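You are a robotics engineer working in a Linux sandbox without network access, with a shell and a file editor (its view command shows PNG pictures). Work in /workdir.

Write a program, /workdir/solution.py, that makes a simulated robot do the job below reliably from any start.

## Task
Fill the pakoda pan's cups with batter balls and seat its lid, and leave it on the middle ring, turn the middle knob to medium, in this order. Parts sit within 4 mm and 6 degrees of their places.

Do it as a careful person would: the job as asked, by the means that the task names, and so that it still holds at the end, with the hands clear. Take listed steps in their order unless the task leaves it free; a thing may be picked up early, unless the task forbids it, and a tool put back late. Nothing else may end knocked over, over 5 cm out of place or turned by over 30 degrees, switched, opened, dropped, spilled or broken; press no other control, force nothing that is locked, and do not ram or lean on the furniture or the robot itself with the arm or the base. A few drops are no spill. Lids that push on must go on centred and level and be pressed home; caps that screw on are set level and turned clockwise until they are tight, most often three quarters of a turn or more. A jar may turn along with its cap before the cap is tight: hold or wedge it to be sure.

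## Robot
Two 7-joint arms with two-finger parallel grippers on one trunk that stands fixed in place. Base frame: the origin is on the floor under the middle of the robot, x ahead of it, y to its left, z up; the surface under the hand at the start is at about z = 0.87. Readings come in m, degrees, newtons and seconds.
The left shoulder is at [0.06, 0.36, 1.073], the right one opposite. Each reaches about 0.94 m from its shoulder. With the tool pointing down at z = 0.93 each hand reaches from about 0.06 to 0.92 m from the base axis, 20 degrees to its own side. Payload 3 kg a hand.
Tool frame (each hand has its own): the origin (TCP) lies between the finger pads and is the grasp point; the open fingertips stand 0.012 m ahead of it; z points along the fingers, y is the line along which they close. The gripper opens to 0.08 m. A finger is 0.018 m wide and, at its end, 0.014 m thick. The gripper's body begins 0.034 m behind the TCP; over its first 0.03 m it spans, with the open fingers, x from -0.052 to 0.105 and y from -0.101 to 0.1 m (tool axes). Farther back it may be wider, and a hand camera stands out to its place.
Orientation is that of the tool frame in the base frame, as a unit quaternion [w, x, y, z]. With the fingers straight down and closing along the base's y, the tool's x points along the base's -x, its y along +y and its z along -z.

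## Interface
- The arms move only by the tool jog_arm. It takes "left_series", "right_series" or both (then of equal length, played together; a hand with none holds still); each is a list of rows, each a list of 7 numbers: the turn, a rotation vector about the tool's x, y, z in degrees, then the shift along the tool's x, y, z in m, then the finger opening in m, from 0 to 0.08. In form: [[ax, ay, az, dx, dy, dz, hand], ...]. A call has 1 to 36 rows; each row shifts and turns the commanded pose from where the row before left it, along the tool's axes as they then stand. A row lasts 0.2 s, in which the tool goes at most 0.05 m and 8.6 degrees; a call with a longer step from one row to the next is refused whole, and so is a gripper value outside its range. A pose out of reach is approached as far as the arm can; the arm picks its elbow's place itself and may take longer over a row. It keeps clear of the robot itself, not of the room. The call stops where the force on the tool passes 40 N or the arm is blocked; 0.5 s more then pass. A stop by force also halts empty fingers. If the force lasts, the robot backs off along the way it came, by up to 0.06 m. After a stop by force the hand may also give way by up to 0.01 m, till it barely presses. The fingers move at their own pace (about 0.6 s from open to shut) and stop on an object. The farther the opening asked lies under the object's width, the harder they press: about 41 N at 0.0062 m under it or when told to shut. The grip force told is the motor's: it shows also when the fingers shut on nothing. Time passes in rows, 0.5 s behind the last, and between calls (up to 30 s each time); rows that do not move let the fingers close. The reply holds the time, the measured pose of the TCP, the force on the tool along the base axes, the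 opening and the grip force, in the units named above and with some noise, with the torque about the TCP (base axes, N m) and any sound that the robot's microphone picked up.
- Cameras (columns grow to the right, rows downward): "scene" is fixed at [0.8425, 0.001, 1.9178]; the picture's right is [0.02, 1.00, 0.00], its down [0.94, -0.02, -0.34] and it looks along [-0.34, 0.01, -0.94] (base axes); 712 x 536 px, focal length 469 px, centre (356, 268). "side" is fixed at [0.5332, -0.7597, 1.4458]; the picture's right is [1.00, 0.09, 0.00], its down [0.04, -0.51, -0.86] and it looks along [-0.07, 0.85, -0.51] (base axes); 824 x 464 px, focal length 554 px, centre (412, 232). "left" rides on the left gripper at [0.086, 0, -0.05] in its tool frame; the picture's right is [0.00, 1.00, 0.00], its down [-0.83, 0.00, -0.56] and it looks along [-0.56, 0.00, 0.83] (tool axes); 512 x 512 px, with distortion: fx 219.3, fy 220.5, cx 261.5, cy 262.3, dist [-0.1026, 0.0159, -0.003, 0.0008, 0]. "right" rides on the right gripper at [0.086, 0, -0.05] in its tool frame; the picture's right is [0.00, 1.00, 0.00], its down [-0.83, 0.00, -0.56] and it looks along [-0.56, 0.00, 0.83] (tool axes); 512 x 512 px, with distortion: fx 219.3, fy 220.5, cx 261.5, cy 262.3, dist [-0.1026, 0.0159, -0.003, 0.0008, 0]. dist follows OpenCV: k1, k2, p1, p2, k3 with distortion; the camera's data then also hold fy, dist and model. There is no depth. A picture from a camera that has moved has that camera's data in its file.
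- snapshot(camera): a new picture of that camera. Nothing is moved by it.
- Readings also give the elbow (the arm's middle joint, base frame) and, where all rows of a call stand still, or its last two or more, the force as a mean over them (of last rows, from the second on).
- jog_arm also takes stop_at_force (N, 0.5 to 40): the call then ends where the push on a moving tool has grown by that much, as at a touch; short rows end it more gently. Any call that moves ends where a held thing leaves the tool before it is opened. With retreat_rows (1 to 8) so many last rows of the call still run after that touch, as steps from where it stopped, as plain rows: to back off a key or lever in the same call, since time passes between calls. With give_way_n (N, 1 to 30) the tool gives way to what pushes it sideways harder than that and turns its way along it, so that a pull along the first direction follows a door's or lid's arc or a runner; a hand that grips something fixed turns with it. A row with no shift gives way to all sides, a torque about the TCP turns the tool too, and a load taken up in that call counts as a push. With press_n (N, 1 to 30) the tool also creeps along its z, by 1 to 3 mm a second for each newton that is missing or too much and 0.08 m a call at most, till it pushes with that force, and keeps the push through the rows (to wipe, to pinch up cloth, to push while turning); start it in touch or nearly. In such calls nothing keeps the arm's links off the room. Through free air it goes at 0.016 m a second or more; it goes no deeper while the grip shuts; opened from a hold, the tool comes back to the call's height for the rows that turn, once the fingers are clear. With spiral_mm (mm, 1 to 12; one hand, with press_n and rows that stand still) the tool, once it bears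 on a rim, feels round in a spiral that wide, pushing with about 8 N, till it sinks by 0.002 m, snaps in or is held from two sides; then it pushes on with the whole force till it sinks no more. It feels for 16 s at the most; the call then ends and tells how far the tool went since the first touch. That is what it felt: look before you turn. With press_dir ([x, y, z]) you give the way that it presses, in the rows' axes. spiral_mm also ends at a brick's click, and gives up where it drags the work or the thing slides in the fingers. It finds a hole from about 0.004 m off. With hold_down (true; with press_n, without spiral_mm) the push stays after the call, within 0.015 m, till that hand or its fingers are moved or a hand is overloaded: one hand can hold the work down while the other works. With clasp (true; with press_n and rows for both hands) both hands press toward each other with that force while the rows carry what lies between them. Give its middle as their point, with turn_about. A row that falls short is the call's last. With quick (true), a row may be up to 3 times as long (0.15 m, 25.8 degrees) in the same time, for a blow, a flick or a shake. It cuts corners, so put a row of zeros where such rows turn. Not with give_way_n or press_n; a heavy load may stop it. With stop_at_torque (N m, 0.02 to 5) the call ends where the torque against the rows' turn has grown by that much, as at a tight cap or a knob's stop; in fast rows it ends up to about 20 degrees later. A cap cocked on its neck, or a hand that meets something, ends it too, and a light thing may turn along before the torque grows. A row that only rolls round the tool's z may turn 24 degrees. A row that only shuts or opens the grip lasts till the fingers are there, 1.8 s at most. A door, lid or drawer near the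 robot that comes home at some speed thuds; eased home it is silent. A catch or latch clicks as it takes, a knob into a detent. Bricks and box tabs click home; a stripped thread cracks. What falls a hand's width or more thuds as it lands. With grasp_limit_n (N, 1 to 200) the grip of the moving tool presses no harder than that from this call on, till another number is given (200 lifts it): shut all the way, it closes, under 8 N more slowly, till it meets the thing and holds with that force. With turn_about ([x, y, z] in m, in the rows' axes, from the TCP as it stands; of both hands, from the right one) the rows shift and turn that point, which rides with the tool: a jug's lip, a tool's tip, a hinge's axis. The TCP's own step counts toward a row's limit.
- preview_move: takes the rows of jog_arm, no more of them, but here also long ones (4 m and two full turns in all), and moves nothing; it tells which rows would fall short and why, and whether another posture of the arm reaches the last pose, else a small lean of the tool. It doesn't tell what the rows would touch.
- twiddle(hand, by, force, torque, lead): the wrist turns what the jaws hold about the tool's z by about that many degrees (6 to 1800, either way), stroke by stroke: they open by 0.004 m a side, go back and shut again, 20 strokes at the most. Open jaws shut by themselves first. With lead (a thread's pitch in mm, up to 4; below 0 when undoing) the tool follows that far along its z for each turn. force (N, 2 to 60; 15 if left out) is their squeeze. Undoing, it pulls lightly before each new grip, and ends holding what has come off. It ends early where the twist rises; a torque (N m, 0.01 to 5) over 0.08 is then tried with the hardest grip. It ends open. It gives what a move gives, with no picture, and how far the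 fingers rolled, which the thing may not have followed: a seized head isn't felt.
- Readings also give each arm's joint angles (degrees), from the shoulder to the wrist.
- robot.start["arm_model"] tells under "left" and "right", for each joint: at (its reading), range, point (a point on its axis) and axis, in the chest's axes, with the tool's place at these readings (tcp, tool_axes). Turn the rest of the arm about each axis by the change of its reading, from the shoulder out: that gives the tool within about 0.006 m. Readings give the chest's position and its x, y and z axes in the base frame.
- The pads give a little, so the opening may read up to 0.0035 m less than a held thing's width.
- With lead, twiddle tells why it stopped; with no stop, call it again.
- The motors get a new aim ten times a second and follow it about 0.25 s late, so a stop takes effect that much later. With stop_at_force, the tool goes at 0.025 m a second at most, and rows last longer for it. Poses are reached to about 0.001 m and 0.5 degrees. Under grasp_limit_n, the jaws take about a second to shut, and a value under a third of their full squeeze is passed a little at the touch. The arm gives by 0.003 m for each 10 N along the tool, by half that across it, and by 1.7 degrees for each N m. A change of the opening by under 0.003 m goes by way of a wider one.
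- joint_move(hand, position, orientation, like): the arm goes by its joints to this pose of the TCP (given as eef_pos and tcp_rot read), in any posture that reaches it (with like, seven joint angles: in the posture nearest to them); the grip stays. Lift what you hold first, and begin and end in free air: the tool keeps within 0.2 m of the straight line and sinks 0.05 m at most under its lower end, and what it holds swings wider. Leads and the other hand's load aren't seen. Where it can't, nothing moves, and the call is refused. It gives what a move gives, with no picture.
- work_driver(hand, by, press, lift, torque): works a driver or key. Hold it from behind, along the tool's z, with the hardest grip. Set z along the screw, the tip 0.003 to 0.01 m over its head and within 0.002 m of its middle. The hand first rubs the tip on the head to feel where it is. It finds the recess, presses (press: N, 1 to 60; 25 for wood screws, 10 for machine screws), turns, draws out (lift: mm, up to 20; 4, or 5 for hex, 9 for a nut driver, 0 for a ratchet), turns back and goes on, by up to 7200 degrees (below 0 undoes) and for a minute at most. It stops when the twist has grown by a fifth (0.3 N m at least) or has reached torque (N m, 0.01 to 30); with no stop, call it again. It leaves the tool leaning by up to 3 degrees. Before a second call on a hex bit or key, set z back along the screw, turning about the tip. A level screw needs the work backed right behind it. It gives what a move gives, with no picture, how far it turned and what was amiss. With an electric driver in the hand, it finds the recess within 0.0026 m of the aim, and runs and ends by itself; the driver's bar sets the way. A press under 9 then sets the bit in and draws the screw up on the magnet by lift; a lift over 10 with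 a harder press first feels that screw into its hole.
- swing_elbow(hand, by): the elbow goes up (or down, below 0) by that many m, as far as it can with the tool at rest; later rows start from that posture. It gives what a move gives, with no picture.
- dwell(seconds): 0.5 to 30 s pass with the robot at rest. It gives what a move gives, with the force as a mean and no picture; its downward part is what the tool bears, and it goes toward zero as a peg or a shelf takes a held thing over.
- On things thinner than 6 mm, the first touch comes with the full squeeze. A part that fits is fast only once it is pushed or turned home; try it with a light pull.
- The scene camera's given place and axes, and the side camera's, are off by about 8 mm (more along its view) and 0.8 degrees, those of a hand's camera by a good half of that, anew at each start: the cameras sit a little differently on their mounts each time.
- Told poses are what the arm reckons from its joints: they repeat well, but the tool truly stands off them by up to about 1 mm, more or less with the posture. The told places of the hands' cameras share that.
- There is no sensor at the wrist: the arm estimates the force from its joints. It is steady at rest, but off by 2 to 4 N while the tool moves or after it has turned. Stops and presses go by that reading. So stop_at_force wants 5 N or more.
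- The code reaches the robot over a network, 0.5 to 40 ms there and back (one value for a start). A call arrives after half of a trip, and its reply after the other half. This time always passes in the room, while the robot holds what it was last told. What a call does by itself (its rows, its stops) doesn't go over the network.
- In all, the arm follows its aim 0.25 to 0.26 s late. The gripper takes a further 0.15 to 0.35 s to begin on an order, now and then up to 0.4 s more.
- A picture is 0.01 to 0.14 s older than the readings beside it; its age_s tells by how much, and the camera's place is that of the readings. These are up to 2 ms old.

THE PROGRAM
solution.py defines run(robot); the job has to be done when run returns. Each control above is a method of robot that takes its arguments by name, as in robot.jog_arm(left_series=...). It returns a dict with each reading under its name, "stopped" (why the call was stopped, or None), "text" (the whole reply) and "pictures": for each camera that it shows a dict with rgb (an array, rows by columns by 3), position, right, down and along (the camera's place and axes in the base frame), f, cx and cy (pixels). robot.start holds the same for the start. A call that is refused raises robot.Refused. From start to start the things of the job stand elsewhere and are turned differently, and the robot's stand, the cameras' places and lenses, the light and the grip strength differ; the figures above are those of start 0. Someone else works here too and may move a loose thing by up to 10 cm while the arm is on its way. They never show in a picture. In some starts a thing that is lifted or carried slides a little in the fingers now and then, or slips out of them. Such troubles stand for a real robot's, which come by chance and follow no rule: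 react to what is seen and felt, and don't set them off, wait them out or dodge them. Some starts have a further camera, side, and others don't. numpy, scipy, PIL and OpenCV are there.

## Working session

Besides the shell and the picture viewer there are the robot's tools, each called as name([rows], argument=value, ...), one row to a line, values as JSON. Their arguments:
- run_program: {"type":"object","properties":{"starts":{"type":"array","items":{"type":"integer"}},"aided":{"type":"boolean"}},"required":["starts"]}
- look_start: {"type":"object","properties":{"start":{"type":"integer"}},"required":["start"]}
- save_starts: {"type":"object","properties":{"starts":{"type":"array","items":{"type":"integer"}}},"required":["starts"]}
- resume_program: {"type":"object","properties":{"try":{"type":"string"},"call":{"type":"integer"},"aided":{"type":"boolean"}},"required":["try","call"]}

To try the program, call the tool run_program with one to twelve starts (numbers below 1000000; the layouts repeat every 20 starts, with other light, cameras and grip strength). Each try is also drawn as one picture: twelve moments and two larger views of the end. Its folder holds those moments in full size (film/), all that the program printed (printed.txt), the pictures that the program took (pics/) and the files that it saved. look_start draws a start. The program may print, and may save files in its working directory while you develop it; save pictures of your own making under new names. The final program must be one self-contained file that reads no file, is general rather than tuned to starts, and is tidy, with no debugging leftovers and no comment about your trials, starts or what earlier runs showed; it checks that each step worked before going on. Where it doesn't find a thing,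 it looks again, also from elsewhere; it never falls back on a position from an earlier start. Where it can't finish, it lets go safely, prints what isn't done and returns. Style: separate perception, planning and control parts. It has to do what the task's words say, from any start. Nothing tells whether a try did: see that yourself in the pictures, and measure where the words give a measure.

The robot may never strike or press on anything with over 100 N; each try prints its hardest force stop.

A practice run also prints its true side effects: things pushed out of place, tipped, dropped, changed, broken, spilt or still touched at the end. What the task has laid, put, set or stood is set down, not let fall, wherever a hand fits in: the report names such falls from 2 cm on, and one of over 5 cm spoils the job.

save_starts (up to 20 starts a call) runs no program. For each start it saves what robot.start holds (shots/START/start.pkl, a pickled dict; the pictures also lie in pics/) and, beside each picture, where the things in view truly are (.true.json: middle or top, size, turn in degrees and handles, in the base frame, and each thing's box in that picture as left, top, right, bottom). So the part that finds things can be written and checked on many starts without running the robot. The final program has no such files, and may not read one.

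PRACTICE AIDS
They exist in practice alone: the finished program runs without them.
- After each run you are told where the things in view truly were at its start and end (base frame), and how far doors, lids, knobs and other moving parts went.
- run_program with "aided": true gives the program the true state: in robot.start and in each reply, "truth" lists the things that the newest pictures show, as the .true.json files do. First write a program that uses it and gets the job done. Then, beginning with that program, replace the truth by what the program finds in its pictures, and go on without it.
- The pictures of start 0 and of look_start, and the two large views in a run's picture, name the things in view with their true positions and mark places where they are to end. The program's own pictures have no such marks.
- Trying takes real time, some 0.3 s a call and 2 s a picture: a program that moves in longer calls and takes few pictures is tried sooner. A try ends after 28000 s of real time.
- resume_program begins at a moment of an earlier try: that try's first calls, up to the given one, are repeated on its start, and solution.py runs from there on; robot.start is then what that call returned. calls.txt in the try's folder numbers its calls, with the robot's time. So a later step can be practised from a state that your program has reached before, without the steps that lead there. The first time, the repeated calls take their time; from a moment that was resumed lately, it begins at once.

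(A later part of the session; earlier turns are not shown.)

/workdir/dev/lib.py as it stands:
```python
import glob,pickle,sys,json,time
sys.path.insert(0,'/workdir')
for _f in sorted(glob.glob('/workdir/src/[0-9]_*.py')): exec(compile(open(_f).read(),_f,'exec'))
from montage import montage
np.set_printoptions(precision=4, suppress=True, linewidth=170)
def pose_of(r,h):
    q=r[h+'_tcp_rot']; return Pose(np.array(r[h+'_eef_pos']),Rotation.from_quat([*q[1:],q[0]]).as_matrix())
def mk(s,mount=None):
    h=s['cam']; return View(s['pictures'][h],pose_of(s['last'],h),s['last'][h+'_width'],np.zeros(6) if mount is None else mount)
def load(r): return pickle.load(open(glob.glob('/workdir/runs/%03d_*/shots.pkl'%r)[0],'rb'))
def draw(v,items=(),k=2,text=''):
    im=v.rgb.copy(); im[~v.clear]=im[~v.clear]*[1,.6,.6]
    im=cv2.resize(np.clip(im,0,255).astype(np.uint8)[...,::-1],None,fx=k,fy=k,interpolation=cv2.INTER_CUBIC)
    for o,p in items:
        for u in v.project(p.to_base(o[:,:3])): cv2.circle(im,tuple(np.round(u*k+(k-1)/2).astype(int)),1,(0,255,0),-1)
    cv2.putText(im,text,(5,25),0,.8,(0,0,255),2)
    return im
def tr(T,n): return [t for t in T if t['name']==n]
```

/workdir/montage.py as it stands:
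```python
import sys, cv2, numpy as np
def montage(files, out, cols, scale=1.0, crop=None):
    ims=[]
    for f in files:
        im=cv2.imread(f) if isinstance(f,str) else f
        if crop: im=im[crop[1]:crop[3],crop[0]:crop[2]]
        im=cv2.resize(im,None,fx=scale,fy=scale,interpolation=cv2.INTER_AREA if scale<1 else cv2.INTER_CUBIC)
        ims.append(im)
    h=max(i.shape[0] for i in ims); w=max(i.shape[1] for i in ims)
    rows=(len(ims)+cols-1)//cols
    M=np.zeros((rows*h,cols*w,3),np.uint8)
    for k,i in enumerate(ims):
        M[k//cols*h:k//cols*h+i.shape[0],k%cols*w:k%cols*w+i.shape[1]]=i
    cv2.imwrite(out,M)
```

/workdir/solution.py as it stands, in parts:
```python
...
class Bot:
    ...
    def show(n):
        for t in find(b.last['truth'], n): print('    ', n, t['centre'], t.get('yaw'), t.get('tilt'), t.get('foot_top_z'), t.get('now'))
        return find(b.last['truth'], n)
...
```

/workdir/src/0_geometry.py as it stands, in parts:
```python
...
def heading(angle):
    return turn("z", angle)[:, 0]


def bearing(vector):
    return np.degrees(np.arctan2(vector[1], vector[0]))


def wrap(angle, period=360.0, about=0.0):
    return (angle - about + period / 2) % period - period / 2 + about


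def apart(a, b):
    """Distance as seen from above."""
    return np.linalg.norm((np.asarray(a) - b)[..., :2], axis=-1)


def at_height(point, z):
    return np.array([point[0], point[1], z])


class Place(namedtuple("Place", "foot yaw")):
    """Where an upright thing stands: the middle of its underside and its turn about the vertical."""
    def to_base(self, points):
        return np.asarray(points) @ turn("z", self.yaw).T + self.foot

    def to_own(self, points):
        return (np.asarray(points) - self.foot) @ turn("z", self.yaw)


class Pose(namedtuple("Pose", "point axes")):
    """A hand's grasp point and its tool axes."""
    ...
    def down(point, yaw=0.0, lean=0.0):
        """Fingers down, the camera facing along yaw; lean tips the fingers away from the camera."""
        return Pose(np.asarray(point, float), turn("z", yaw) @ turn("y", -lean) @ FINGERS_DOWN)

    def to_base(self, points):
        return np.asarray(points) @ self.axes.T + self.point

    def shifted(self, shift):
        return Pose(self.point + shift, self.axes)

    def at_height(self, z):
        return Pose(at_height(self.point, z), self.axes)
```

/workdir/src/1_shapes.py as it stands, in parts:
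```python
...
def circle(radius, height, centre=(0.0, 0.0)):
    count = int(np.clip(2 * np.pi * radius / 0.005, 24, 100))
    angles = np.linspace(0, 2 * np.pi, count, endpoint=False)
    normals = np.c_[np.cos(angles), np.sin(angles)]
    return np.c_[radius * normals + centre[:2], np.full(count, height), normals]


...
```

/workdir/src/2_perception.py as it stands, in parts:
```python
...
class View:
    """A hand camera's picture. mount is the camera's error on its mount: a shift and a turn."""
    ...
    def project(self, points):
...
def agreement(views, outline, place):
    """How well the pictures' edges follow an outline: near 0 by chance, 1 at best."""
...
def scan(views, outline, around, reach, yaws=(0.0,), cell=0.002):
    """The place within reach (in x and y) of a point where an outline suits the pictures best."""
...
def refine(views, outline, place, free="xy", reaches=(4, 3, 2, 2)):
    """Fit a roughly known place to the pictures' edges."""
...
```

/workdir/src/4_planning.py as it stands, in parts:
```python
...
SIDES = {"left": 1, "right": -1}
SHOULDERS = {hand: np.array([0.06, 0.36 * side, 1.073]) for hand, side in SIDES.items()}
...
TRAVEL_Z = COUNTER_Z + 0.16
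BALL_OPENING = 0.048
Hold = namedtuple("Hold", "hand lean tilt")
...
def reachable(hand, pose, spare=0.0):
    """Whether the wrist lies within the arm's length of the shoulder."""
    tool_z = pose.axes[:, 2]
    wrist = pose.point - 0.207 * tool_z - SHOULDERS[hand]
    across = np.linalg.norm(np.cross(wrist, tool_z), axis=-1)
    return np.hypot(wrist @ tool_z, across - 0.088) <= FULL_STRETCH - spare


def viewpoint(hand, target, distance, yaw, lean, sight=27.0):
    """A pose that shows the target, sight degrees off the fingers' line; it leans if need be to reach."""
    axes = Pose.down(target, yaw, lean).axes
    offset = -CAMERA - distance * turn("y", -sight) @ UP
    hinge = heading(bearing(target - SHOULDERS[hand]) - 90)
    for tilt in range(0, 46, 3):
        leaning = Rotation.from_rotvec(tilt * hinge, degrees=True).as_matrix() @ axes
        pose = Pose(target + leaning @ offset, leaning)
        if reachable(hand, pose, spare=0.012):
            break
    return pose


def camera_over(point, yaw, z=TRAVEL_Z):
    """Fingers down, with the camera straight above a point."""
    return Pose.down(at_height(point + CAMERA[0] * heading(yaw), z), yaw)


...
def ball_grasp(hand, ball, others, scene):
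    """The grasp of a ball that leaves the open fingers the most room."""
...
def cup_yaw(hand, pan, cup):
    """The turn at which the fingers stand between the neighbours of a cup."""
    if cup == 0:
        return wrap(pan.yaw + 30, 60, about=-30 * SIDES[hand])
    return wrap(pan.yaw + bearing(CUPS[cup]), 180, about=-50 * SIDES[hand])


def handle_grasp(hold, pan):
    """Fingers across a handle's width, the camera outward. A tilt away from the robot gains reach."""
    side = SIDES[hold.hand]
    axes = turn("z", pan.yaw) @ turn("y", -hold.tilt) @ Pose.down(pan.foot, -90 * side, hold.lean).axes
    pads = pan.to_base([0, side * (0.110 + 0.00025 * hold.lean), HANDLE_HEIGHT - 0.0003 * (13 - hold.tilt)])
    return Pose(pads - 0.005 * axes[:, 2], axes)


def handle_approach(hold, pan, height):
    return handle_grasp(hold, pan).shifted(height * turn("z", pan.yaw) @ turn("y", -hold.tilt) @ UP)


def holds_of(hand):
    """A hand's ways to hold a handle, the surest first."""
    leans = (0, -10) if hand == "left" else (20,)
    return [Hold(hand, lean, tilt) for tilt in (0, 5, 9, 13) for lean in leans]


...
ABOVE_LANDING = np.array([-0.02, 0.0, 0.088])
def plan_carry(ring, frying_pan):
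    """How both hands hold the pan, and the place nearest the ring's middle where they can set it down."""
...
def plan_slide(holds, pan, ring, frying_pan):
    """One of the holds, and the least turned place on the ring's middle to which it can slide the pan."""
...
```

```bash
cd /workdir && cat > src/3_finders.py <<'EOF'
def find(views, outline, around, reach, yaws=(0.0,), cell=0.002, free=None, least=0.5):
    """Where the views show an outline, or None if they don't."""
    free = free or ("xyt" if len(yaws) > 1 else "xy")
    place = refine(views, outline, scan(views, outline, around, reach, yaws, cell), free)
    return place if agreement(views, outline, place) >= least else None


def yaws_near(yaw, spread, step=2.0):
    return yaw + np.arange(-spread, spread + step / 2, step)


def find_pan_uncalibrated(view, around, reach, yaws):
    """The pan as a camera with unknown mount error shows it, which may be at a wrong height."""
    rough = scan([view], EMPTY_PAN, around, reach, yaws, cell=0.003)
    tries = [find([view], EMPTY_PAN, rough.foot + lift * UP, 0.02, yaws_near(rough.yaw, 4), free="xyzt")
             for lift in (-0.014, -0.007, 0.0, 0.007, 0.014)]
    return max(filter(None, tries), key=lambda place: agreement([view], EMPTY_PAN, place), default=None)


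def find_frying_pan(views, around, reach):
    bowl = find(views, FRYING_PAN, around, reach)
    if bowl is None:
        return None
    return max((Place(bowl.foot, yaw) for yaw in np.arange(-180, 180, 0.5)),
               key=lambda place: agreement(views, FRYING_HANDLE, place))


def beyond_tray(points, tray):
    """How far points lie outside the tray's rim; negative inside it."""
    return (np.abs(tray.to_own(points)[..., :2]) - TRAY_HALF).max(axis=-1)


def is_batter(rgb):
    light = rgb[..., :2].mean(axis=-1)
    return (light - rgb[..., 2] > 0.14 * light + 8) & (rgb[..., 1] > 0.7 * rgb[..., 0])


def ball_rays(view, z):
    """The lines of sight to yellow blobs that would have a ball's size at about this height."""
    mask = (is_batter(view.rgb) & view.clear).astype(np.uint8)
    size = view.focal[0] * BALL_RADIUS / (view.eye[2] - z)
    for operation, share in ((cv2.MORPH_CLOSE, 0.15), (cv2.MORPH_OPEN, 0.4)):
        width = 2 * int(share * size) + 1
        mask = cv2.morphologyEx(mask, operation, cv2.getStructuringElement(cv2.MORPH_ELLIPSE, (width, width)))
    rays = []
    for contour in cv2.findContours(mask, cv2.RETR_EXTERNAL, cv2.CHAIN_APPROX_NONE)[0]:
        rim = view.rays(contour)
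        axis = np.linalg.lstsq(rim, np.ones(len(rim)), rcond=None)[0]
        ray = axis / np.linalg.norm(axis)
        radii = np.linalg.norm(np.cross(rim, ray), axis=1) * (z - view.eye[2]) / ray[2]
        if 0.65 < radii.mean() / BALL_RADIUS < 1.35:
            rays.append(ray)
    return np.reshape(rays, (-1, 3))


def find_balls(view, z):
    """The balls in view, taken to lie at this height."""
    rays = ball_rays(view, z)
    return view.eye + rays * (z - view.eye[2]) / rays[:, 2:]


def triangulate_ball(first, rough, second):
    """The middle of the ball that the first view showed at a rough place, if the second one agrees."""
    sight = (rough - first.eye) / np.linalg.norm(rough - first.eye)
    for ray in ball_rays(second, rough[2]):
        lengths = np.linalg.lstsq(np.c_[sight, -ray], second.eye - first.eye, rcond=None)[0]
        ends = np.array([first.eye + lengths[0] * sight, second.eye + lengths[1] * ray])
        if np.linalg.norm(ends[0] - ends[1]) < 0.005 and -0.012 < ends[0, 2] - rough[2] < 0.035:
            return ends.mean(axis=0)
    return None


def empty_cups(view, pan):
    """The cups that show their pool of oil and no batter."""
    disc = np.vstack([circle(radius, 0.008)[:, :3] for radius in (0.004, 0.008, 0.012)])
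    colours = view.colours(view.project(pan.to_base(CUP_SEATS[:, None] + disc)))
    plate = view.colours(view.project(pan.to_base(circle(0.085, PAN_PLATE)[None, :, :3])))
    batter = is_batter(colours) & (colours[..., 0] > 1.8 * np.median(plate[..., 0]))
    return [cup for cup, share in enumerate(batter.mean(axis=1))
            if share < 0.4 or agreement([view], circle(0.0145, 0.0067, CUPS[cup]), pan) > 0.85]


def read_pointer(view, knob):
    """The bearing of the white mark on a knob, or None if there is none to see."""
    steps = np.arange(-0.0145, 0.0146, 0.0005)
    spots = np.dstack([*np.meshgrid(steps, steps), np.full((len(steps),) * 2, KNOB_HEIGHT)])
    light = view.colours(view.project(knob.foot + spots)).mean(axis=2)
    inside = apart(spots, 0) <= steps[-1]
    dark, bright = np.percentile(light[inside], (50, 98))
    count, labels, sizes, _ = cv2.connectedComponentsWithStats((inside & (light > (dark + bright) / 2)).astype(np.uint8))
    if count < 2 or bright < dark + 40:
        return None
    mark = spots[labels == 1 + sizes[1:, cv2.CC_STAT_AREA].argmax()]
    middle = mark.mean(axis=0)
    length = np.linalg.svd(mark - middle, full_matrices=False)[2][0]
    pointer = wrap(bearing(length), 180, about=bearing(middle))
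    return pointer if abs(pointer - bearing(middle)) < 20 else None


EOF
cat > src/5_control.py <<'EOF'
# ======================================================================================== control


class Failed(Exception):
    """A step could not be done."""


class Arms:
    """Moves the hands through poses and keeps the newest readings."""

    def __init__(self, robot):
        self.robot = robot
        self.readings = robot.start
        self.openings = {hand: min(self.width(hand), 0.08) for hand in SIDES}
        self.aims = {hand: self.pose(hand) for hand in SIDES}

    def pose(self, hand):
        w, x, y, z = self.readings[f"{hand}_tcp_rot"]
        return Pose(np.array(self.readings[f"{hand}_eef_pos"]), Rotation.from_quat([x, y, z, w]).as_matrix())

    def width(self, hand):
        return self.readings[f"{hand}_width"]

    def holds(self, hand, width, slack=0.006):
        return abs(self.width(hand) - width) < slack

    def grip(self, hands, opening, force=200):
        self.openings.update(dict.fromkeys(hands, opening))
        series = {f"{hand}_series": 2 * [[0.0] * 6 + [opening]] for hand in hands}
        self.readings = self.robot.jog_arm(**series, grasp_limit_n=force)

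    def move(self, paths, step=0.04, bound=False, **options):
        """Take each hand through its poses, together. Tells whether nothing stopped them.

        A free hand sets out from where it is; a bound one, which what it grips may have pulled
        aside, sets out from its last aim so that no strain builds up.
        """
        if not bound:
            self.aims.update({hand: self.pose(hand) for hand in paths})
        rows = self._rows(paths, step)
        for first in range(0, len(next(iter(rows.values()))), 36):
            series = {f"{hand}_series": rows[hand][first:first + 36] for hand in rows}
            self.readings = self.robot.jog_arm(**series, **options)
            if self.readings["stopped"] or "out of reach" in self.readings["text"]:
                self.aims.update({hand: self.pose(hand) for hand in paths})
                return False
        self.aims.update({hand: poses[-1] for hand, poses in paths.items()})
        return True

    def feel(self, goals, force=6, **options):
        """Go slowly to a pose for each hand, stopping at a touch. Gives the distance that is left."""
        self.move({hand: [pose] for hand, pose in goals.items()}, step=0.004, stop_at_force=force, **options)
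        return max(np.linalg.norm(self.pose(hand).point - pose.point) for hand, pose in goals.items())

    def travel(self, hand, pose, z=TRAVEL_Z):
        """Go to a pose by way of a height that clears what stands about."""
        here = self.pose(hand)
        corners = [end.at_height(max(end.point[2], z)) for end in (here, pose)]
        path = [within_reach(hand, corner) for corner in corners] + [pose]
        if not self.move({hand: path}) and self.readings["stopped"]:
            raise Failed(f"the {hand} arm was stopped on its way: {self.readings['stopped']}")

    def _rows(self, paths, step):
        def coordinates(hand, pose):
            yaw, *tilts = Rotation.from_matrix(pose.axes @ FINGERS_DOWN).as_euler("ZYX", degrees=True)
            return [*pose.point, wrap(yaw, about=-70 * SIDES[hand]), *tilts]

        corners = np.array([[coordinates(hand, pose) for pose in [self.aims[hand], *poses]]
                            for hand, poses in paths.items()])
        legs = np.diff(corners, axis=1)
        effort = np.maximum(np.linalg.norm(legs[..., :3], axis=2) / step, np.linalg.norm(legs[..., 3:], axis=2) / 6.5)
        counts = np.ceil(effort.max(axis=0)).astype(int).clip(1)
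        rows = {}
        for hand, line in zip(paths, corners):
            stops = np.vstack([line[:1]] + [np.linspace(a, b, n + 1)[1:] for a, b, n in zip(line, line[1:], counts)])
            stops = np.vstack([stops, stops[-1], stops[-1]])
            turns = Rotation.from_euler("ZYX", stops[:, 3:], degrees=True) * Rotation.from_matrix(FINGERS_DOWN)
            rows[hand] = np.c_[(turns[:-1].inv() * turns[1:]).as_rotvec(degrees=True),
                               turns[:-1].inv().apply(np.diff(stops[:, :3], axis=0)),
                               np.full(len(stops) - 1, self.openings[hand])].tolist()
        return rows


EOF
python3 - <<'EOF'
s=open('/workdir/src/4_planning.py').read()
s=s.replace('''def viewpoint(''','''def within_reach(hand, pose):
    """The pose, drawn back toward the shoulder as far as that is needed."""
    while not reachable(hand, pose, spare=0.004) and apart(pose.point, SHOULDERS[hand]) > 0.3:
        pose = pose.shifted(0.005 * heading(bearing(SHOULDERS[hand] - pose.point)))
    return pose


def viewpoint(''')
open('/workdir/src/4_planning.py','w').write(s)
EOF
cat > src/6_scene.py <<'EOF'
# ======================================================================================== the job

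ANY_HALF_TURN = np.arange(-90.0, 90.0, 3.0)
LOOK_AROUND = np.array([[0, 0, 0], [0, 0.12, 0.03], [0, -0.12, 0.03], [0.08, 0, 0.06], [-0.08, 0, 0.06]])
MOVED_AT_MOST = 0.14


class Scene:
    """Where the things are. It takes the hands' cameras to where they can find that out."""

    def __init__(self, robot, arms):
        self.robot, self.arms = robot, arms
        self.mounts = dict.fromkeys(SIDES, np.zeros(6))
        self.pan = self.lid = self.tray = self.knob = self.ring = self.frying_pan = None

    def look(self, hand, pose=None):
        if pose is not None:
            self.arms.travel(hand, within_reach(hand, pose))
        picture = self.robot.snapshot(camera=hand)["pictures"][hand]
        return View(picture, self.arms.pose(hand), self.arms.width(hand), self.mounts[hand])

    def search(self, name, hand, pose, finder):
        """What finder makes of the view from a pose, or else from the places around it."""
        for shift in LOOK_AROUND:
            found = finder(self.look(hand, pose.shifted(shift)))
            if found is not None:
                return found
        raise Failed(f"the {name} is nowhere to be seen")

    def park(self, hand):
        y = 0.0 if self.tray is None else self.tray.foot[1]
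        self.arms.travel(hand, Pose.down([0.42, SIDES[hand] * max(0.5, 0.42 + SIDES[hand] * y), 1.2]))

    def survey(self):
        self.park("right")
        overview = self.calibrate("left")
        self.lid = find([overview], LID, self.pan.foot, (0.25, 0.5))
        if self.lid is None:
            self.lid = self.search("lid", "left", self.overview("left"),
                                   lambda view: find([view], LID, self.pan.foot, (0.3, 0.6)))
        self.find_frying_pan()
        self.park("left")
        self.calibrate("right")
        counter = self.pan.foot - TRAY_FLOOR * UP
        self.tray = self.search("tray", "right", viewpoint("right", counter, 0.42, 0, -20),
                                lambda view: find([view], TRAY, counter, (0.1, 0.3), yaws_near(0, 45, 1), 0.005))

    @staticmethod
    def overview(hand):
        return Pose.down([0.45, 0.05 + 0.22 * SIDES[hand], COUNTER_Z + 0.33], lean=-15)

    def calibrate(self, hand):
        """Find the pan, and from several views of it the camera's mount error. Gives the widest view."""
        def from_afar(view):
            place = find_pan_uncalibrated(view, np.array([0.5, 0.05, COUNTER_Z]), (0.25, 0.5), ANY_HALF_TURN)
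            return place and ([view], [place])

        for _ in range(4):
            views, places = self.search("pan", hand, self.overview(hand), from_afar)
            for distance, yaw, lean in ((0.19, -40, -5), (0.16, 25, -34), (0.21, 60, 10), (0.18, 125, -10)):
                view = self.look(hand, viewpoint(hand, places[0].foot, distance, -SIDES[hand] * yaw, lean))
                place = find_pan_uncalibrated(view, places[0].foot, 0.03, yaws_near(places[0].yaw, 4))
                if place is None:
                    break
                views, places = [view] + views, [place] + places
            else:
                mount, pan = calibrate(views, EMPTY_PAN, places)
                if all(agreement([view], EMPTY_PAN, pan) > 0.6 for view in views):
                    self.mounts[hand], self.pan = mount, pan
                    return views[-1]
        raise Failed(f"the views of the {hand} camera don't agree on where the pan is")

    def find_frying_pan(self):
        """Look over the hob for the frying pan that the hands have to keep clear of, if there is one."""
        hob = self.pan.foot + [0.35, 0.15, RING_HEIGHT - TRAY_FLOOR]
        try:
            self.frying_pan = self.search("frying pan", "left", viewpoint("left", hob, 0.40, 0, -10),
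                                          lambda view: find_frying_pan([view], hob, (0.2, 0.35)))
        except Failed:
            self.frying_pan = None

    def find_pan(self, hand, outline=PAN):
        """Find the pan anew from above. Gives the view."""
        def finder(view):
            pan = find([view], outline, self.pan.foot, MOVED_AT_MOST, yaws_near(self.pan.yaw, 90, 3))
            return pan and (pan, view)

        for _ in range(3):
            before = self.pan.foot
            self.pan, view = self.search("pan", hand, viewpoint(hand, before, 0.23, -20 * SIDES[hand], -25), finder)
            if apart(self.pan.foot, before) < 0.03:
                break
        return view

    def track_pan(self, view):
        """Whether a close view shows the pan where it was; its place is then brought up to date."""
        pan = find([view], PAN, self.pan.foot, 0.006, yaws_near(self.pan.yaw, 2), least=0.4)
        self.pan = pan or self.pan
        return pan is not None

    def ball_z(self):
        return self.tray.foot[2] + TRAY_FLOOR + BALL_HALF_HEIGHT

    def loose_balls(self, view):
        """The batter balls on and about the tray that sit in no cup."""
        def at_level(ball, z):
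            return view.eye + (ball - view.eye) * (z - view.eye[2]) / (ball[2] - view.eye[2])

        def loose(ball):
            seats = self.pan.to_base(CUP_SEATS)
            if apart(seats, at_level(ball, seats[0, 2])).min() < 0.018:
                return False
            frying = self.frying_pan
            if frying and apart(at_level(ball, frying.foot[2] + 0.02), frying.foot) < FRYING_PAN_RADIUS:
                return False
            return beyond_tray(ball, self.tray) < 0.2

        return [ball for ball in find_balls(view, self.ball_z()) if loose(ball)]

    def find_loose_balls(self, hand):
        spot = self.tray.to_base([0, 0.25 * SIDES[hand], 0])
        balls = self.search("next batter ball", hand, viewpoint(hand, spot, 0.34, 0, -22),
                            lambda view: self.loose_balls(view) or None)
        return sorted(balls, key=lambda ball: apart(ball, self.pan.foot))

    def ring_viewpoints(self, hand, target):
        return [viewpoint(hand, target, 0.24, -SIDES[hand] * yaw, -25) for yaw in (40, 140)]

    def find_ring(self, hand):
        """The top of the big burner in the hob's middle: first from afar, then from two sides."""
        hob = self.tray.foot + [0.42, 0.0, RING_HEIGHT]
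        rough = self.search("middle ring", hand, viewpoint(hand, hob, 0.36, -30 * SIDES[hand], -10),
                            lambda view: find([view], BURNER, hob, 0.2, least=0.55))
        for shift in LOOK_AROUND / 3:
            views = [self.look(hand, pose.shifted(shift)) for pose in self.ring_viewpoints(hand, rough.foot)]
            ring = find(views, BURNER, rough.foot, 0.02)
            if ring is not None:
                self.ring = ring.foot
                return
        raise Failed("the middle ring doesn't show from near by")

    def find_pan_on_hob(self, hand):
        for shift in LOOK_AROUND / 3:
            views = [self.look(hand, pose.shifted(shift)) for pose in self.ring_viewpoints(hand, self.ring)]
            pan = find(views, COVERED_PAN, self.ring, MOVED_AT_MOST, yaws_near(self.pan.yaw, 90, 3), least=0.4)
            if pan is not None:
                self.pan = pan
                return views
        raise Failed("the pan with its lid doesn't show on the hob")

    def find_knob(self, hand):
        """The middle one of the hob's five knobs."""
        panel = self.tray.foot + [0.18, -0.2, PANEL_HEIGHT]
        self.knob = self.search("row of knobs", hand, viewpoint(hand, panel, 0.32, 0, -25),
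                                lambda view: find([view], KNOB_ROW, panel, (0.12, 0.25), yaws_near(0, 10, 1)))

    def read_knob(self, hand):
        """How far the knob is turned from off; its place is measured closely on the way."""
        def finder(view):
            knob = find([view], KNOB, self.knob.foot, 0.008, (self.knob.yaw,), cell=0.001)
            pointer = knob and read_pointer(view, knob)
            return None if pointer is None else (knob, pointer)

        pose = camera_over(self.knob.foot, 0, self.knob.foot[2] + 0.085)
        self.knob, pointer = self.search("knob's pointer", hand, pose, finder)
        return wrap(pointer - self.knob.yaw - 90, about=90)


EOF
cat > src/7_job.py <<'EOF'
MEDIUM = 130.0
HANDLE_OPENING = 0.064


class Cook:
    """The steps of the job. Each looks before it acts, checks what came of it and tries again."""

    def __init__(self, robot):
        self.arms = Arms(robot)
        self.scene = Scene(robot, self.arms)

    # ---- batter balls

    def fill_cups(self, hand="right"):
        scene = self.scene
        for _ in range(14):
            view = scene.find_pan(hand)
            cups = empty_cups(view, scene.pan)
            if not cups:
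                return scene.park(hand)
            for cup, ball in zip(cups, scene.find_loose_balls(hand)):
                if not (self.pick_ball(hand, ball) and self.place_ball(hand, cup)):
                    break
        raise Failed("some cups are still empty")

    def pick_ball(self, hand, expected):
        arms, scene = self.arms, self.scene
        arms.openings[hand] = BALL_OPENING
        for _ in range(4):
            above = scene.look(hand, camera_over(expected, -20 * SIDES[hand]))
            loose = sorted(scene.loose_balls(above), key=lambda ball: apart(ball, expected))
            if not loose:
                return False
            moved, expected = apart(loose[0], expected), loose[0]
            if moved > 0.04:
                continue
            others = [ball for ball in find_balls(above, expected[2]) if apart(ball, expected) > 0.01]
            grasp = ball_grasp(hand, expected, others, scene)
            arms.move({hand: [grasp.shifted(0.055 * UP)]})
            ball = triangulate_ball(above, expected, scene.look(hand))
            if ball is None:
                continue
            ball[2] = max(ball[2], scene.ball_z() - TRAY_FLOOR * (beyond_tray(ball, scene.tray) > 0))
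            grasp = ball_grasp(hand, ball, others, scene)
            arms.move({hand: [grasp.shifted(0.04 * UP)]})
            if arms.feel({hand: grasp}) < 0.005:
                arms.grip([hand], 0.0, force=10)
                if arms.holds(hand, 0.031, slack=0.008):
                    return True
                arms.grip([hand], BALL_OPENING)
        return False

    def place_ball(self, hand, cup):
        """Carry the held ball low over the pan and set it into a cup."""
        arms, scene = self.arms, self.scene
        carry_z = scene.pan.foot[2] + 0.067
        for _ in range(3):
            yaw = cup_yaw(hand, scene.pan, cup)
            lookout = Pose.down(at_height(scene.pan.foot + 0.05 * heading(yaw), carry_z), yaw)
            here = arms.pose(hand)
            if not (arms.move({hand: [here.at_height(max(here.point[2], carry_z)), lookout]})
                    and arms.holds(hand, 0.031, slack=0.012)):
                return False
            if scene.track_pan(scene.look(hand)):
                break
            view = scene.find_pan(hand)
            cup = min(empty_cups(view, scene.pan), default=cup)
        seat = scene.pan.to_base(CUP_SEATS[cup])
        release = Pose.down(seat + 0.017 * UP, cup_yaw(hand, scene.pan, cup))
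        if not arms.move({hand: [release.at_height(carry_z)]}):
            return False
        arms.feel({hand: release})
        held = arms.holds(hand, 0.031, slack=0.012)
        if held:
            arms.grip([hand], 0.041)
        arms.move({hand: [release.at_height(carry_z)]}, step=0.015)
        return held

    # ---- lid

    def seat_lid(self, hand="left"):
        scene = self.scene
        yaw = 30 * SIDES[hand]
        for _ in range(6):
            self.arms.openings[hand] = 0.06
            views = self.sight_lid(hand, yaw)
            if self.lid_is_seated(views):
                return
            if self.pick_lid(hand, yaw):
                self.put_lid(hand, yaw)
        raise Failed("the lid doesn't sit on the pan")

    def sight_lid(self, hand, yaw):
        """Find the lid in two views, ending with the fingers above its knob."""
        scene = self.scene

        def finder(view):
            tries = [find([view], LID, at_height(scene.lid.foot, scene.pan.foot[2] + lift), MOVED_AT_MOST, free="xyz")
                     for lift in (0.0, 0.01, PAN_PLATE, PAN_HEIGHT)]
            lid = max(filter(None, tries), key=lambda place: agreement([view], LID, place), default=None)
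            return lid and (lid, view)

        for _ in range(4):
            scene.lid, above = scene.search("lid", hand, camera_over(scene.lid.foot, yaw, COUNTER_Z + 0.21), finder)
            views = [above, scene.look(hand, Pose.down(scene.lid.foot + (LID_HEIGHT + 0.04) * UP, yaw))]
            lid = refine(views, LID, scene.lid, "xyz")
            if all(agreement([view], LID, lid) > 0.45 for view in views):
                scene.lid = lid
                return views
        raise Failed("the views of the lid don't agree")

    def lid_is_seated(self, views):
        scene = self.scene
        if apart(scene.lid.foot, scene.pan.foot) > PAN_RADIUS:
            return False
        pan = find(views, PAN, at_height(scene.lid.foot, scene.pan.foot[2]), 0.03, yaws_near(scene.pan.yaw, 90, 3),
                   least=0.3)
        scene.pan = pan or scene.pan
        return pan is not None and np.linalg.norm(scene.lid.foot - pan.foot - PAN_PLATE * UP) < 0.0035

    def pick_lid(self, hand, yaw):
        grasp = Pose.down(self.scene.lid.foot + (LID_HEIGHT - 0.006) * UP, yaw)
        self.arms.move({hand: [grasp.shifted(0.03 * UP)]})
        if self.arms.feel({hand: grasp}) > 0.004:
            return False
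        self.arms.grip([hand], 0.0)
        if self.arms.holds(hand, 2 * LID_KNOB_RADIUS):
            return True
        self.arms.grip([hand], 0.06)
        return False

    def put_lid(self, hand, yaw):
        """Carry the held lid low to the pan, see both in one view and press the lid home."""
        arms, scene = self.arms, self.scene
        hang = scene.lid.foot - arms.pose(hand).point
        carry_z = scene.pan.foot[2] + 0.044 - hang[2]
        for _ in range(3):
            lookout = Pose.down(at_height(scene.pan.foot + [0, 0.06 * SIDES[hand], 0], carry_z), yaw)
            here = arms.pose(hand)
            arms.move({hand: [here.at_height(max(here.point[2], carry_z)), lookout]}, step=0.025)
            scene.lid = Place(arms.pose(hand).point + hang, 0.0)
            if not arms.holds(hand, 2 * LID_KNOB_RADIUS):
                return
            view = scene.look(hand)
            if scene.track_pan(view):
                break
            scene.find_pan(hand)
        held = find([view], LID_BAND, scene.lid.foot, 0.01, cell=0.001)
        if held is not None:
            hang = held.foot - arms.pose(hand).point
        seated = Pose.down(scene.pan.foot + PAN_PLATE * UP - hang, yaw)
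        arms.move({hand: [seated.at_height(carry_z)]}, step=0.02)
        arms.feel({hand: seated.shifted(-0.006 * UP)})
        scene.lid = Place(arms.pose(hand).point + hang, 0.0)
        arms.grip([hand], 0.06)

    # ---- pan

    def move_pan(self):
        scene = self.scene
        scene.find_frying_pan()
        scene.park("left")
        scene.find_ring("right")
        carry = plan_carry(scene.ring, scene.frying_pan)
        if carry is None:
            raise Failed("the hands can't bring the pan to the middle ring")
        for _ in range(6):
            scene.find_pan("right", COVERED_PAN)
            scene.pan = Place(scene.pan.foot, wrap(scene.pan.yaw, 180))
            if abs(scene.pan.yaw) > 20:
                self.square_pan()
            elif self.take_handles(carry.holds):
                break
            scene.park("left")
        else:
            raise Failed("the hands get no hold of the pan's handles")
        self.carry_pan(carry)
        self.centre_pan(carry.holds[1])

    def take_handles(self, holds):
        arms, pan = self.arms, self.scene.pan
        for hold in holds:
            arms.openings[hold.hand] = HANDLE_OPENING
            arms.travel(hold.hand, handle_approach(hold, pan, 0.035))
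        if arms.feel({hold.hand: handle_grasp(hold, pan) for hold in holds}, force=9) < 0.004:
            arms.grip([hold.hand for hold in holds], 0.0)
            if all(arms.holds(hold.hand, HANDLE_WIDTH, slack=0.004) for hold in holds):
                return True
        self.leave_handles(holds)
        return False

    def leave_handles(self, holds):
        self.arms.grip([hold.hand for hold in holds], HANDLE_OPENING)
        self.arms.move({hold.hand: [handle_approach(hold, self.scene.pan, 0.035)] for hold in holds}, step=0.01)

    def lead_pan(self, holds, places, step, **options):
        """Take the held pan through places, in legs short enough to keep the hands on its handles."""
        stops = []
        for start, end in zip([self.scene.pan, *places], places):
            shares = np.linspace(0, 1, 2 + int(abs(end.yaw - start.yaw) / 4))[1:]
            stops += [Place(start.foot + share * (end.foot - start.foot), start.yaw + share * (end.yaw - start.yaw))
                      for share in shares]
        paths = {hold.hand: [handle_grasp(hold, stop) for stop in stops] for hold in holds}
        done = self.arms.move(paths, step=step, bound=True, **options)
        self.scene.pan = places[-1]
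        return done and all(self.arms.holds(hold.hand, HANDLE_WIDTH) for hold in holds)

    def square_pan(self):
        """Turn the pan where it stands, by its nearer handle, till each hand has a handle on its side."""
        pan = self.scene.pan
        hand, other = ("left", "right") if pan.yaw > 0 else ("right", "left")
        holds = [Hold(hand, 10, 0)]
        self.scene.park(other)
        if self.take_handles(holds):
            self.lead_pan(holds, [Place(pan.foot, 0.0)], step=0.004)
            self.leave_handles(holds)

    def carry_pan(self, carry):
        scene, (holds, landing) = self.scene, carry
        start, above = scene.pan, landing.foot + ABOVE_LANDING
        legs = [([Place(start.foot + 0.015 * UP, start.yaw)], 0.005),
                ([Place(at_height(start.foot, above[2]), start.yaw), Place(above, landing.yaw),
                  Place(landing.foot + 0.035 * UP, landing.yaw), Place(landing.foot + 0.012 * UP, landing.yaw)], 0.02),
                ([landing], 0.002)]
        for places, step in legs:
            if not self.lead_pan(holds, places, step):
                raise Failed("the pan was lost on its way")
        self.leave_handles(holds[:1])
        scene.park("left")

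    def centre_pan(self, hold):
        """Slide the pan, whose handle is in this hold, to the ring's middle, till the pictures show it there."""
        scene, holding = self.scene, True
        for _ in range(5):
            slide = plan_slide([hold] if holding else holds_of(hold.hand), scene.pan, scene.ring, scene.frying_pan)
            if slide is not None and (holding or self.take_handles([slide[0]])):
                hold, holding = slide[0], True
                self.lead_pan([hold], [slide[1]], step=0.002)
            if holding:
                self.leave_handles([hold])
            holding = False
            scene.find_pan_on_hob(hold.hand)
            if apart(scene.pan.foot, scene.ring) < 0.002:
                return
        if apart(scene.pan.foot, scene.ring) > 0.004:
            raise Failed("the pan stands off the ring's middle")

    # ---- knob

    def set_knob(self, hand="right"):
        arms, scene = self.arms, self.scene
        arms.openings[hand] = 0.048
        scene.find_knob(hand)
        for _ in range(5):
            missing = MEDIUM - scene.read_knob(hand)
            if abs(missing) < 3:
                return
            point = scene.knob.foot + 0.021 * UP
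            yaw = wrap(scene.knob.yaw + MEDIUM - missing + 115, 180, about=-missing / 2)
            arms.move({hand: [Pose.down(point + lift * UP, yaw) for lift in (0.064, 0.03)]})
            if arms.feel({hand: Pose.down(point, yaw)}) < 0.004:
                arms.grip([hand], 0.0, force=15)
                if arms.holds(hand, 2 * KNOB_RADIUS):
                    arms.move({hand: [Pose.down(point, yaw + missing)]}, bound=True)
                arms.grip([hand], 0.048)
        raise Failed("the knob doesn't point to medium")

    # ---- the end

    def withdraw(self):
        """Set down whatever the hands still hold, and take them away."""
        arms = self.arms
        laden = [hand for hand in SIDES if arms.openings[hand] == 0 and arms.width(hand) > 0.005]
        if laden:
            arms.feel({hand: arms.pose(hand).at_height(COUNTER_Z + 0.025) for hand in laden}, force=9)
        for hand in laden:
            arms.grip([hand], min(arms.width(hand) + 0.012, 0.08))
        for hand in SIDES:
            self.scene.park(hand)


def run(robot):
    cook = Cook(robot)
    steps = [("finding the things", cook.scene.survey),
             ("filling the cups with batter balls", cook.fill_cups),
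             ("seating the lid", cook.seat_lid),
             ("setting the pan on the middle ring", cook.move_pan),
             ("turning the middle knob to medium", cook.set_knob)]
    for index, (_, step) in enumerate(steps):
        try:
            step()
        except (Failed, robot.Refused) as reason:
            print(f"Not done: {', '.join(name for name, _ in steps[index:])} ({reason}).")
            break
    try:
        cook.withdraw()
    except (Failed, robot.Refused) as reason:
        print(f"Not done: taking the hands clear ({reason}).")
EOF
cat > dev/record.py <<'EOF'


# ---- development wrapper (not part of the final program)
import pickle, sys, traceback
np.set_printoptions(precision=4, suppress=True, linewidth=170)
_run = run
_LOG = open("log.txt", "w")
def L(*a): print(*a, file=_LOG, flush=True)
def _who():
    f = sys._getframe(2); n = []
    while f:
        if f.f_code.co_name not in ("<listcomp>", "<lambda>", "run", "look", "search", "move", "w", "<module>"): n.append(f.f_code.co_name)
        if f.f_code.co_name == "run": break
        f = f.f_back
    return "/".join(n[::-1])
class Rec:
    def __init__(s, r): s.r = r; s.start = r.start; s.Refused = r.Refused; s.last = r.start; s.shots = []; s.truth = r.start.get("truth", []); s.n = 0
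    def jog_arm(s, **k):
        o = s.last = s.r.jog_arm(**k); s.n += 1
        for h in ("left", "right"):
            if h + "_series" in k:
                L(s.n, "%.1f" % o["t"], _who(), h, len(k[h + "_series"]), o[h + "_eef_pos"], "F", o[h + "_force"], "w", o[h + "_width"], o[h + "_grasp_force"])
        ex = {a: b for a, b in o.items() if not a.startswith(("left_", "right_", "chest", "text", "truth", "pic")) and a != "t" and b is not None}
        if ex: L("  !!", s.n, _who(), ex)
        return o
    def snapshot(s, camera):
        o = s.r.snapshot(camera=camera); s.n += 1; s.truth = o.get("truth", [])
        d = dict(o); d.update(cam=camera, tag=_who(), n=s.n, mount=_cook[0].scene.mounts[camera], last={k: v for k, v in s.last.items() if k not in ("pictures", "truth")})
        d["pictures"] = {camera: dict(o["pictures"][camera])}
        d["pictures"][camera]["rgb"] = cv2.imencode(".png", d["pictures"][camera]["rgb"])[1]
        L(s.n, "PIC", len(s.shots), d["tag"]); s.shots.append(d)
        return {"pictures": o["pictures"]}
_cook = []
def _err(name, p, foot=True):
    c = [t for t in _rec.truth if t["name"] == name]
    if not c: return ""
    g = lambda t: np.array(t.get("pivot") or t.get("top") or (t["centre"][:2] + [t["foot_top_z"][0]] if foot else t["centre"]))
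    t = min(c, key=lambda t: apart(g(t), p))
    return "err %s yaw %s tilt %s" % (((p - g(t)) * 1000).round(1), t.get("yaw", t.get("now")), t.get("tilt"))
def _wrap(name, show):
    f = globals()[name]
    def w(*a, **k):
        o = f(*a, **k); L("   ", name, show(o, *a)); return o
    globals()[name] = w
_NAMES = dict(PAN="pakoda pan", EMPTY_PAN="pakoda pan", COVERED_PAN="pakoda pan", PAN_BODY="pakoda pan", LID="glass lid", LID_BAND="glass lid", KNOB="middle knob", KNOB_ROW="middle knob", BURNER="middle ring", TRAY="", FRYING_PAN="")
def _show_refine(o, views, outline, *a):
    n = [k for k in _NAMES if globals().get(k) is outline] or ["?"]
    return "%s %s %.1f %s %s" % (n[0], o.foot, o.yaw, [round(float(agreement([v], outline, o)), 2) for v in views], _err(_NAMES.get(n[0]), o.foot))
_wrap("refine", _show_refine)
_wrap("calibrate", lambda o, views, *a: "%s %s %s %.1f %s %s" % ((o[0][:3] * 1000).round(1), np.degrees(o[0][3:]).round(2), o[1].foot, o[1].yaw, _err("pakoda pan", o[1].foot), [round(float(agreement([v], EMPTY_PAN, o[1])), 2) for v in views]))
_wrap("triangulate_ball", lambda o, *a: o if o is None else "%s %s" % (o, _err("batter ball", o, False)))
_wrap("read_pointer", lambda o, v, k: "%s %s" % (o and wrap(o - 90, about=90), _err("middle knob", k.foot)))
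for _n in ("empty_cups", "plan_carry", "plan_slide", "find_frying_pan"): _wrap(_n, lambda o, *a: o)
_init = Cook.__init__
def _init2(self, robot): _init(self, robot); _cook.append(self)
Cook.__init__ = _init2
def run(robot):
    global _rec
    _rec = Rec(robot)
    try: _run(_rec)
    except Exception: traceback.print_exc(file=sys.stdout)
    pickle.dump(_rec.shots, open("shots.pkl", "wb"))
    print("calls", _rec.n, "pictures", len(_rec.shots), "t", _rec.last["t"])
EOF
cat > build.sh <<'EOF'
#!/bin/bash
# ./build.sh -> with recorder ; ./build.sh final -> clean
cd /workdir
if [ "$1" = final ]; then cat src/[0-9]_*.py > solution.py; else cat src/[0-9]_*.py dev/record.py $1 > solution.py; fi
python3 -m py_compile solution.py && wc -l solution.py
EOF
chmod +x build.sh; ./build.sh
python3 - <<'EOF'
s=open('/workdir/dev/lib.py').read()
s=s.replace("def load(r): return pickle.load(open(glob.glob('/workdir/runs/%03d_*/shots.pkl'%r)[0],'rb'))","""def load(r):
    S=pickle.load(open(glob.glob('/workdir/runs/%03d_*/shots.pkl'%r)[0],'rb'))
    for s in S:
        p=s['pictures'][s['cam']]
        if p['rgb'].ndim<3: p['rgb']=cv2.imdecode(p['rgb'],1)
    return S""").replace("np.zeros(6) if mount is None","s.get('mount',np.zeros(6)) if mount is None")
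open('/workdir/dev/lib.py','w').write(s)
EOF
df -h /workdir | tail -1
```

```text
1170 solution.py
/dev/vda        252G  1.7G   80G   3% /
```

run_program(starts=[1], aided=true)

```text
start 1: the program ran to its end; ended at 370 s after 192 calls; force stops 0; side effects: none; picture: runs/008_start1/film.png
truly, at the start (base frame, m): middle ring top [0.894, 0.054, 0.916], turned -90.0 degrees; pakoda pan middle [0.461, 0.067, 0.888], turned -90.0 degrees; batter ball middle [0.426, -0.119, 0.888], turned -90.0 degrees; batter ball middle [0.352, -0.331, 0.884], turned -125.0 degrees; batter ball middle [0.53, -0.272, 0.888], turned 5.0 degrees; batter ball middle [0.411, -0.257, 0.888], turned -88.0 degrees; batter ball middle [0.456, -0.34, 0.884], turned 28.0 degrees; batter ball middle [0.552, -0.127, 0.888], turned 130.0 degrees; batter ball middle [0.464, -0.198, 0.888], turned -74.0 degrees; glass lid middle [0.459, 0.322, 0.904], turned -90.0 degrees; middle knob middle [0.638, -0.156, 0.904], turned to 0.0 degrees (shut 0.0, open 160.0); pakoda middle [0.748, 0.248, 0.933], turned 43.0 degrees; pakoda middle [0.738, 0.294, 0.933], turned 82.0 degrees; frying pan middle [0.754, 0.224, 0.948], turned -114.0 degrees; pakoda middle [0.784, 0.276, 0.932], turned 129.0 degrees; front right knob middle [0.638, -0.312, 0.904], turned to 0.0 degrees (shut 0.0, open 160.0)
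truly, at the end (base frame, m): middle ring top [0.899, 0.055, 0.916], turned -90.0 degrees; pakoda pan middle [0.891, 0.055, 0.93], turned -115.0 degrees; batter ball middle [0.89, 0.054, 0.935], turned -105.0 degrees; batter ball middle [0.867, 0.004, 0.935], turned -132.0 degrees; batter ball middle [0.835, 0.049, 0.935], turned -80.0 degrees; batter ball middle [0.858, 0.102, 0.935], turned 149.0 degrees; batter ball middle [0.923, 0.01, 0.935], turned -51.0 degrees; batter ball middle [0.946, 0.061, 0.935], turned 133.0 degrees; batter ball middle [0.913, 0.103, 0.935], turned -29.0 degrees; glass lid middle [0.891, 0.054, 0.967], turned -114.0 degrees; middle knob middle [0.638, -0.156, 0.904], turned to 129.6 degrees (shut 0.0, open 160.0); paper towel middle [0.465, -0.57, 0.87], its own corners [[0.358, -0.489, 0.871], [0.384, -0.677, 0.87], [0.572, -0.651, 0.87], [0.546, -0.463, 0.87]], 100% lying open; front right knob middle [0.638, -0.312, 0.904], turned to 0.0 degrees (shut 0.0, open 160.0)
truly, parts that move: middle knob turns from 0 (shut) to 160 (open) degrees: 0 at the start, 0 to 129.6 on the way, 129.6 at the end; front right knob turns from 0 (shut) to 160 (open) degrees: 0 at the start, 0 to 0 on the way, 0 at the end; front left knob turns from 0 (shut) to 160 (open) degrees: 160 at the start, 160 to 160 on the way, 160 at the end; back left knob turns from 0 (shut) to 160 (open) degrees: 0 at the start, 0 to 0 on the way, 0 at the end; back right knob turns from 0 (shut) to 160 (open) degrees: 0 at the start, 0 to 0 on the way, 0 at the end; top pan drawer slides from 0 (shut) to 475 (open) mm: 0 at the start, 0 to 0 on the way, 0 at the end
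calls 192 pictures 56 t 369.5
```

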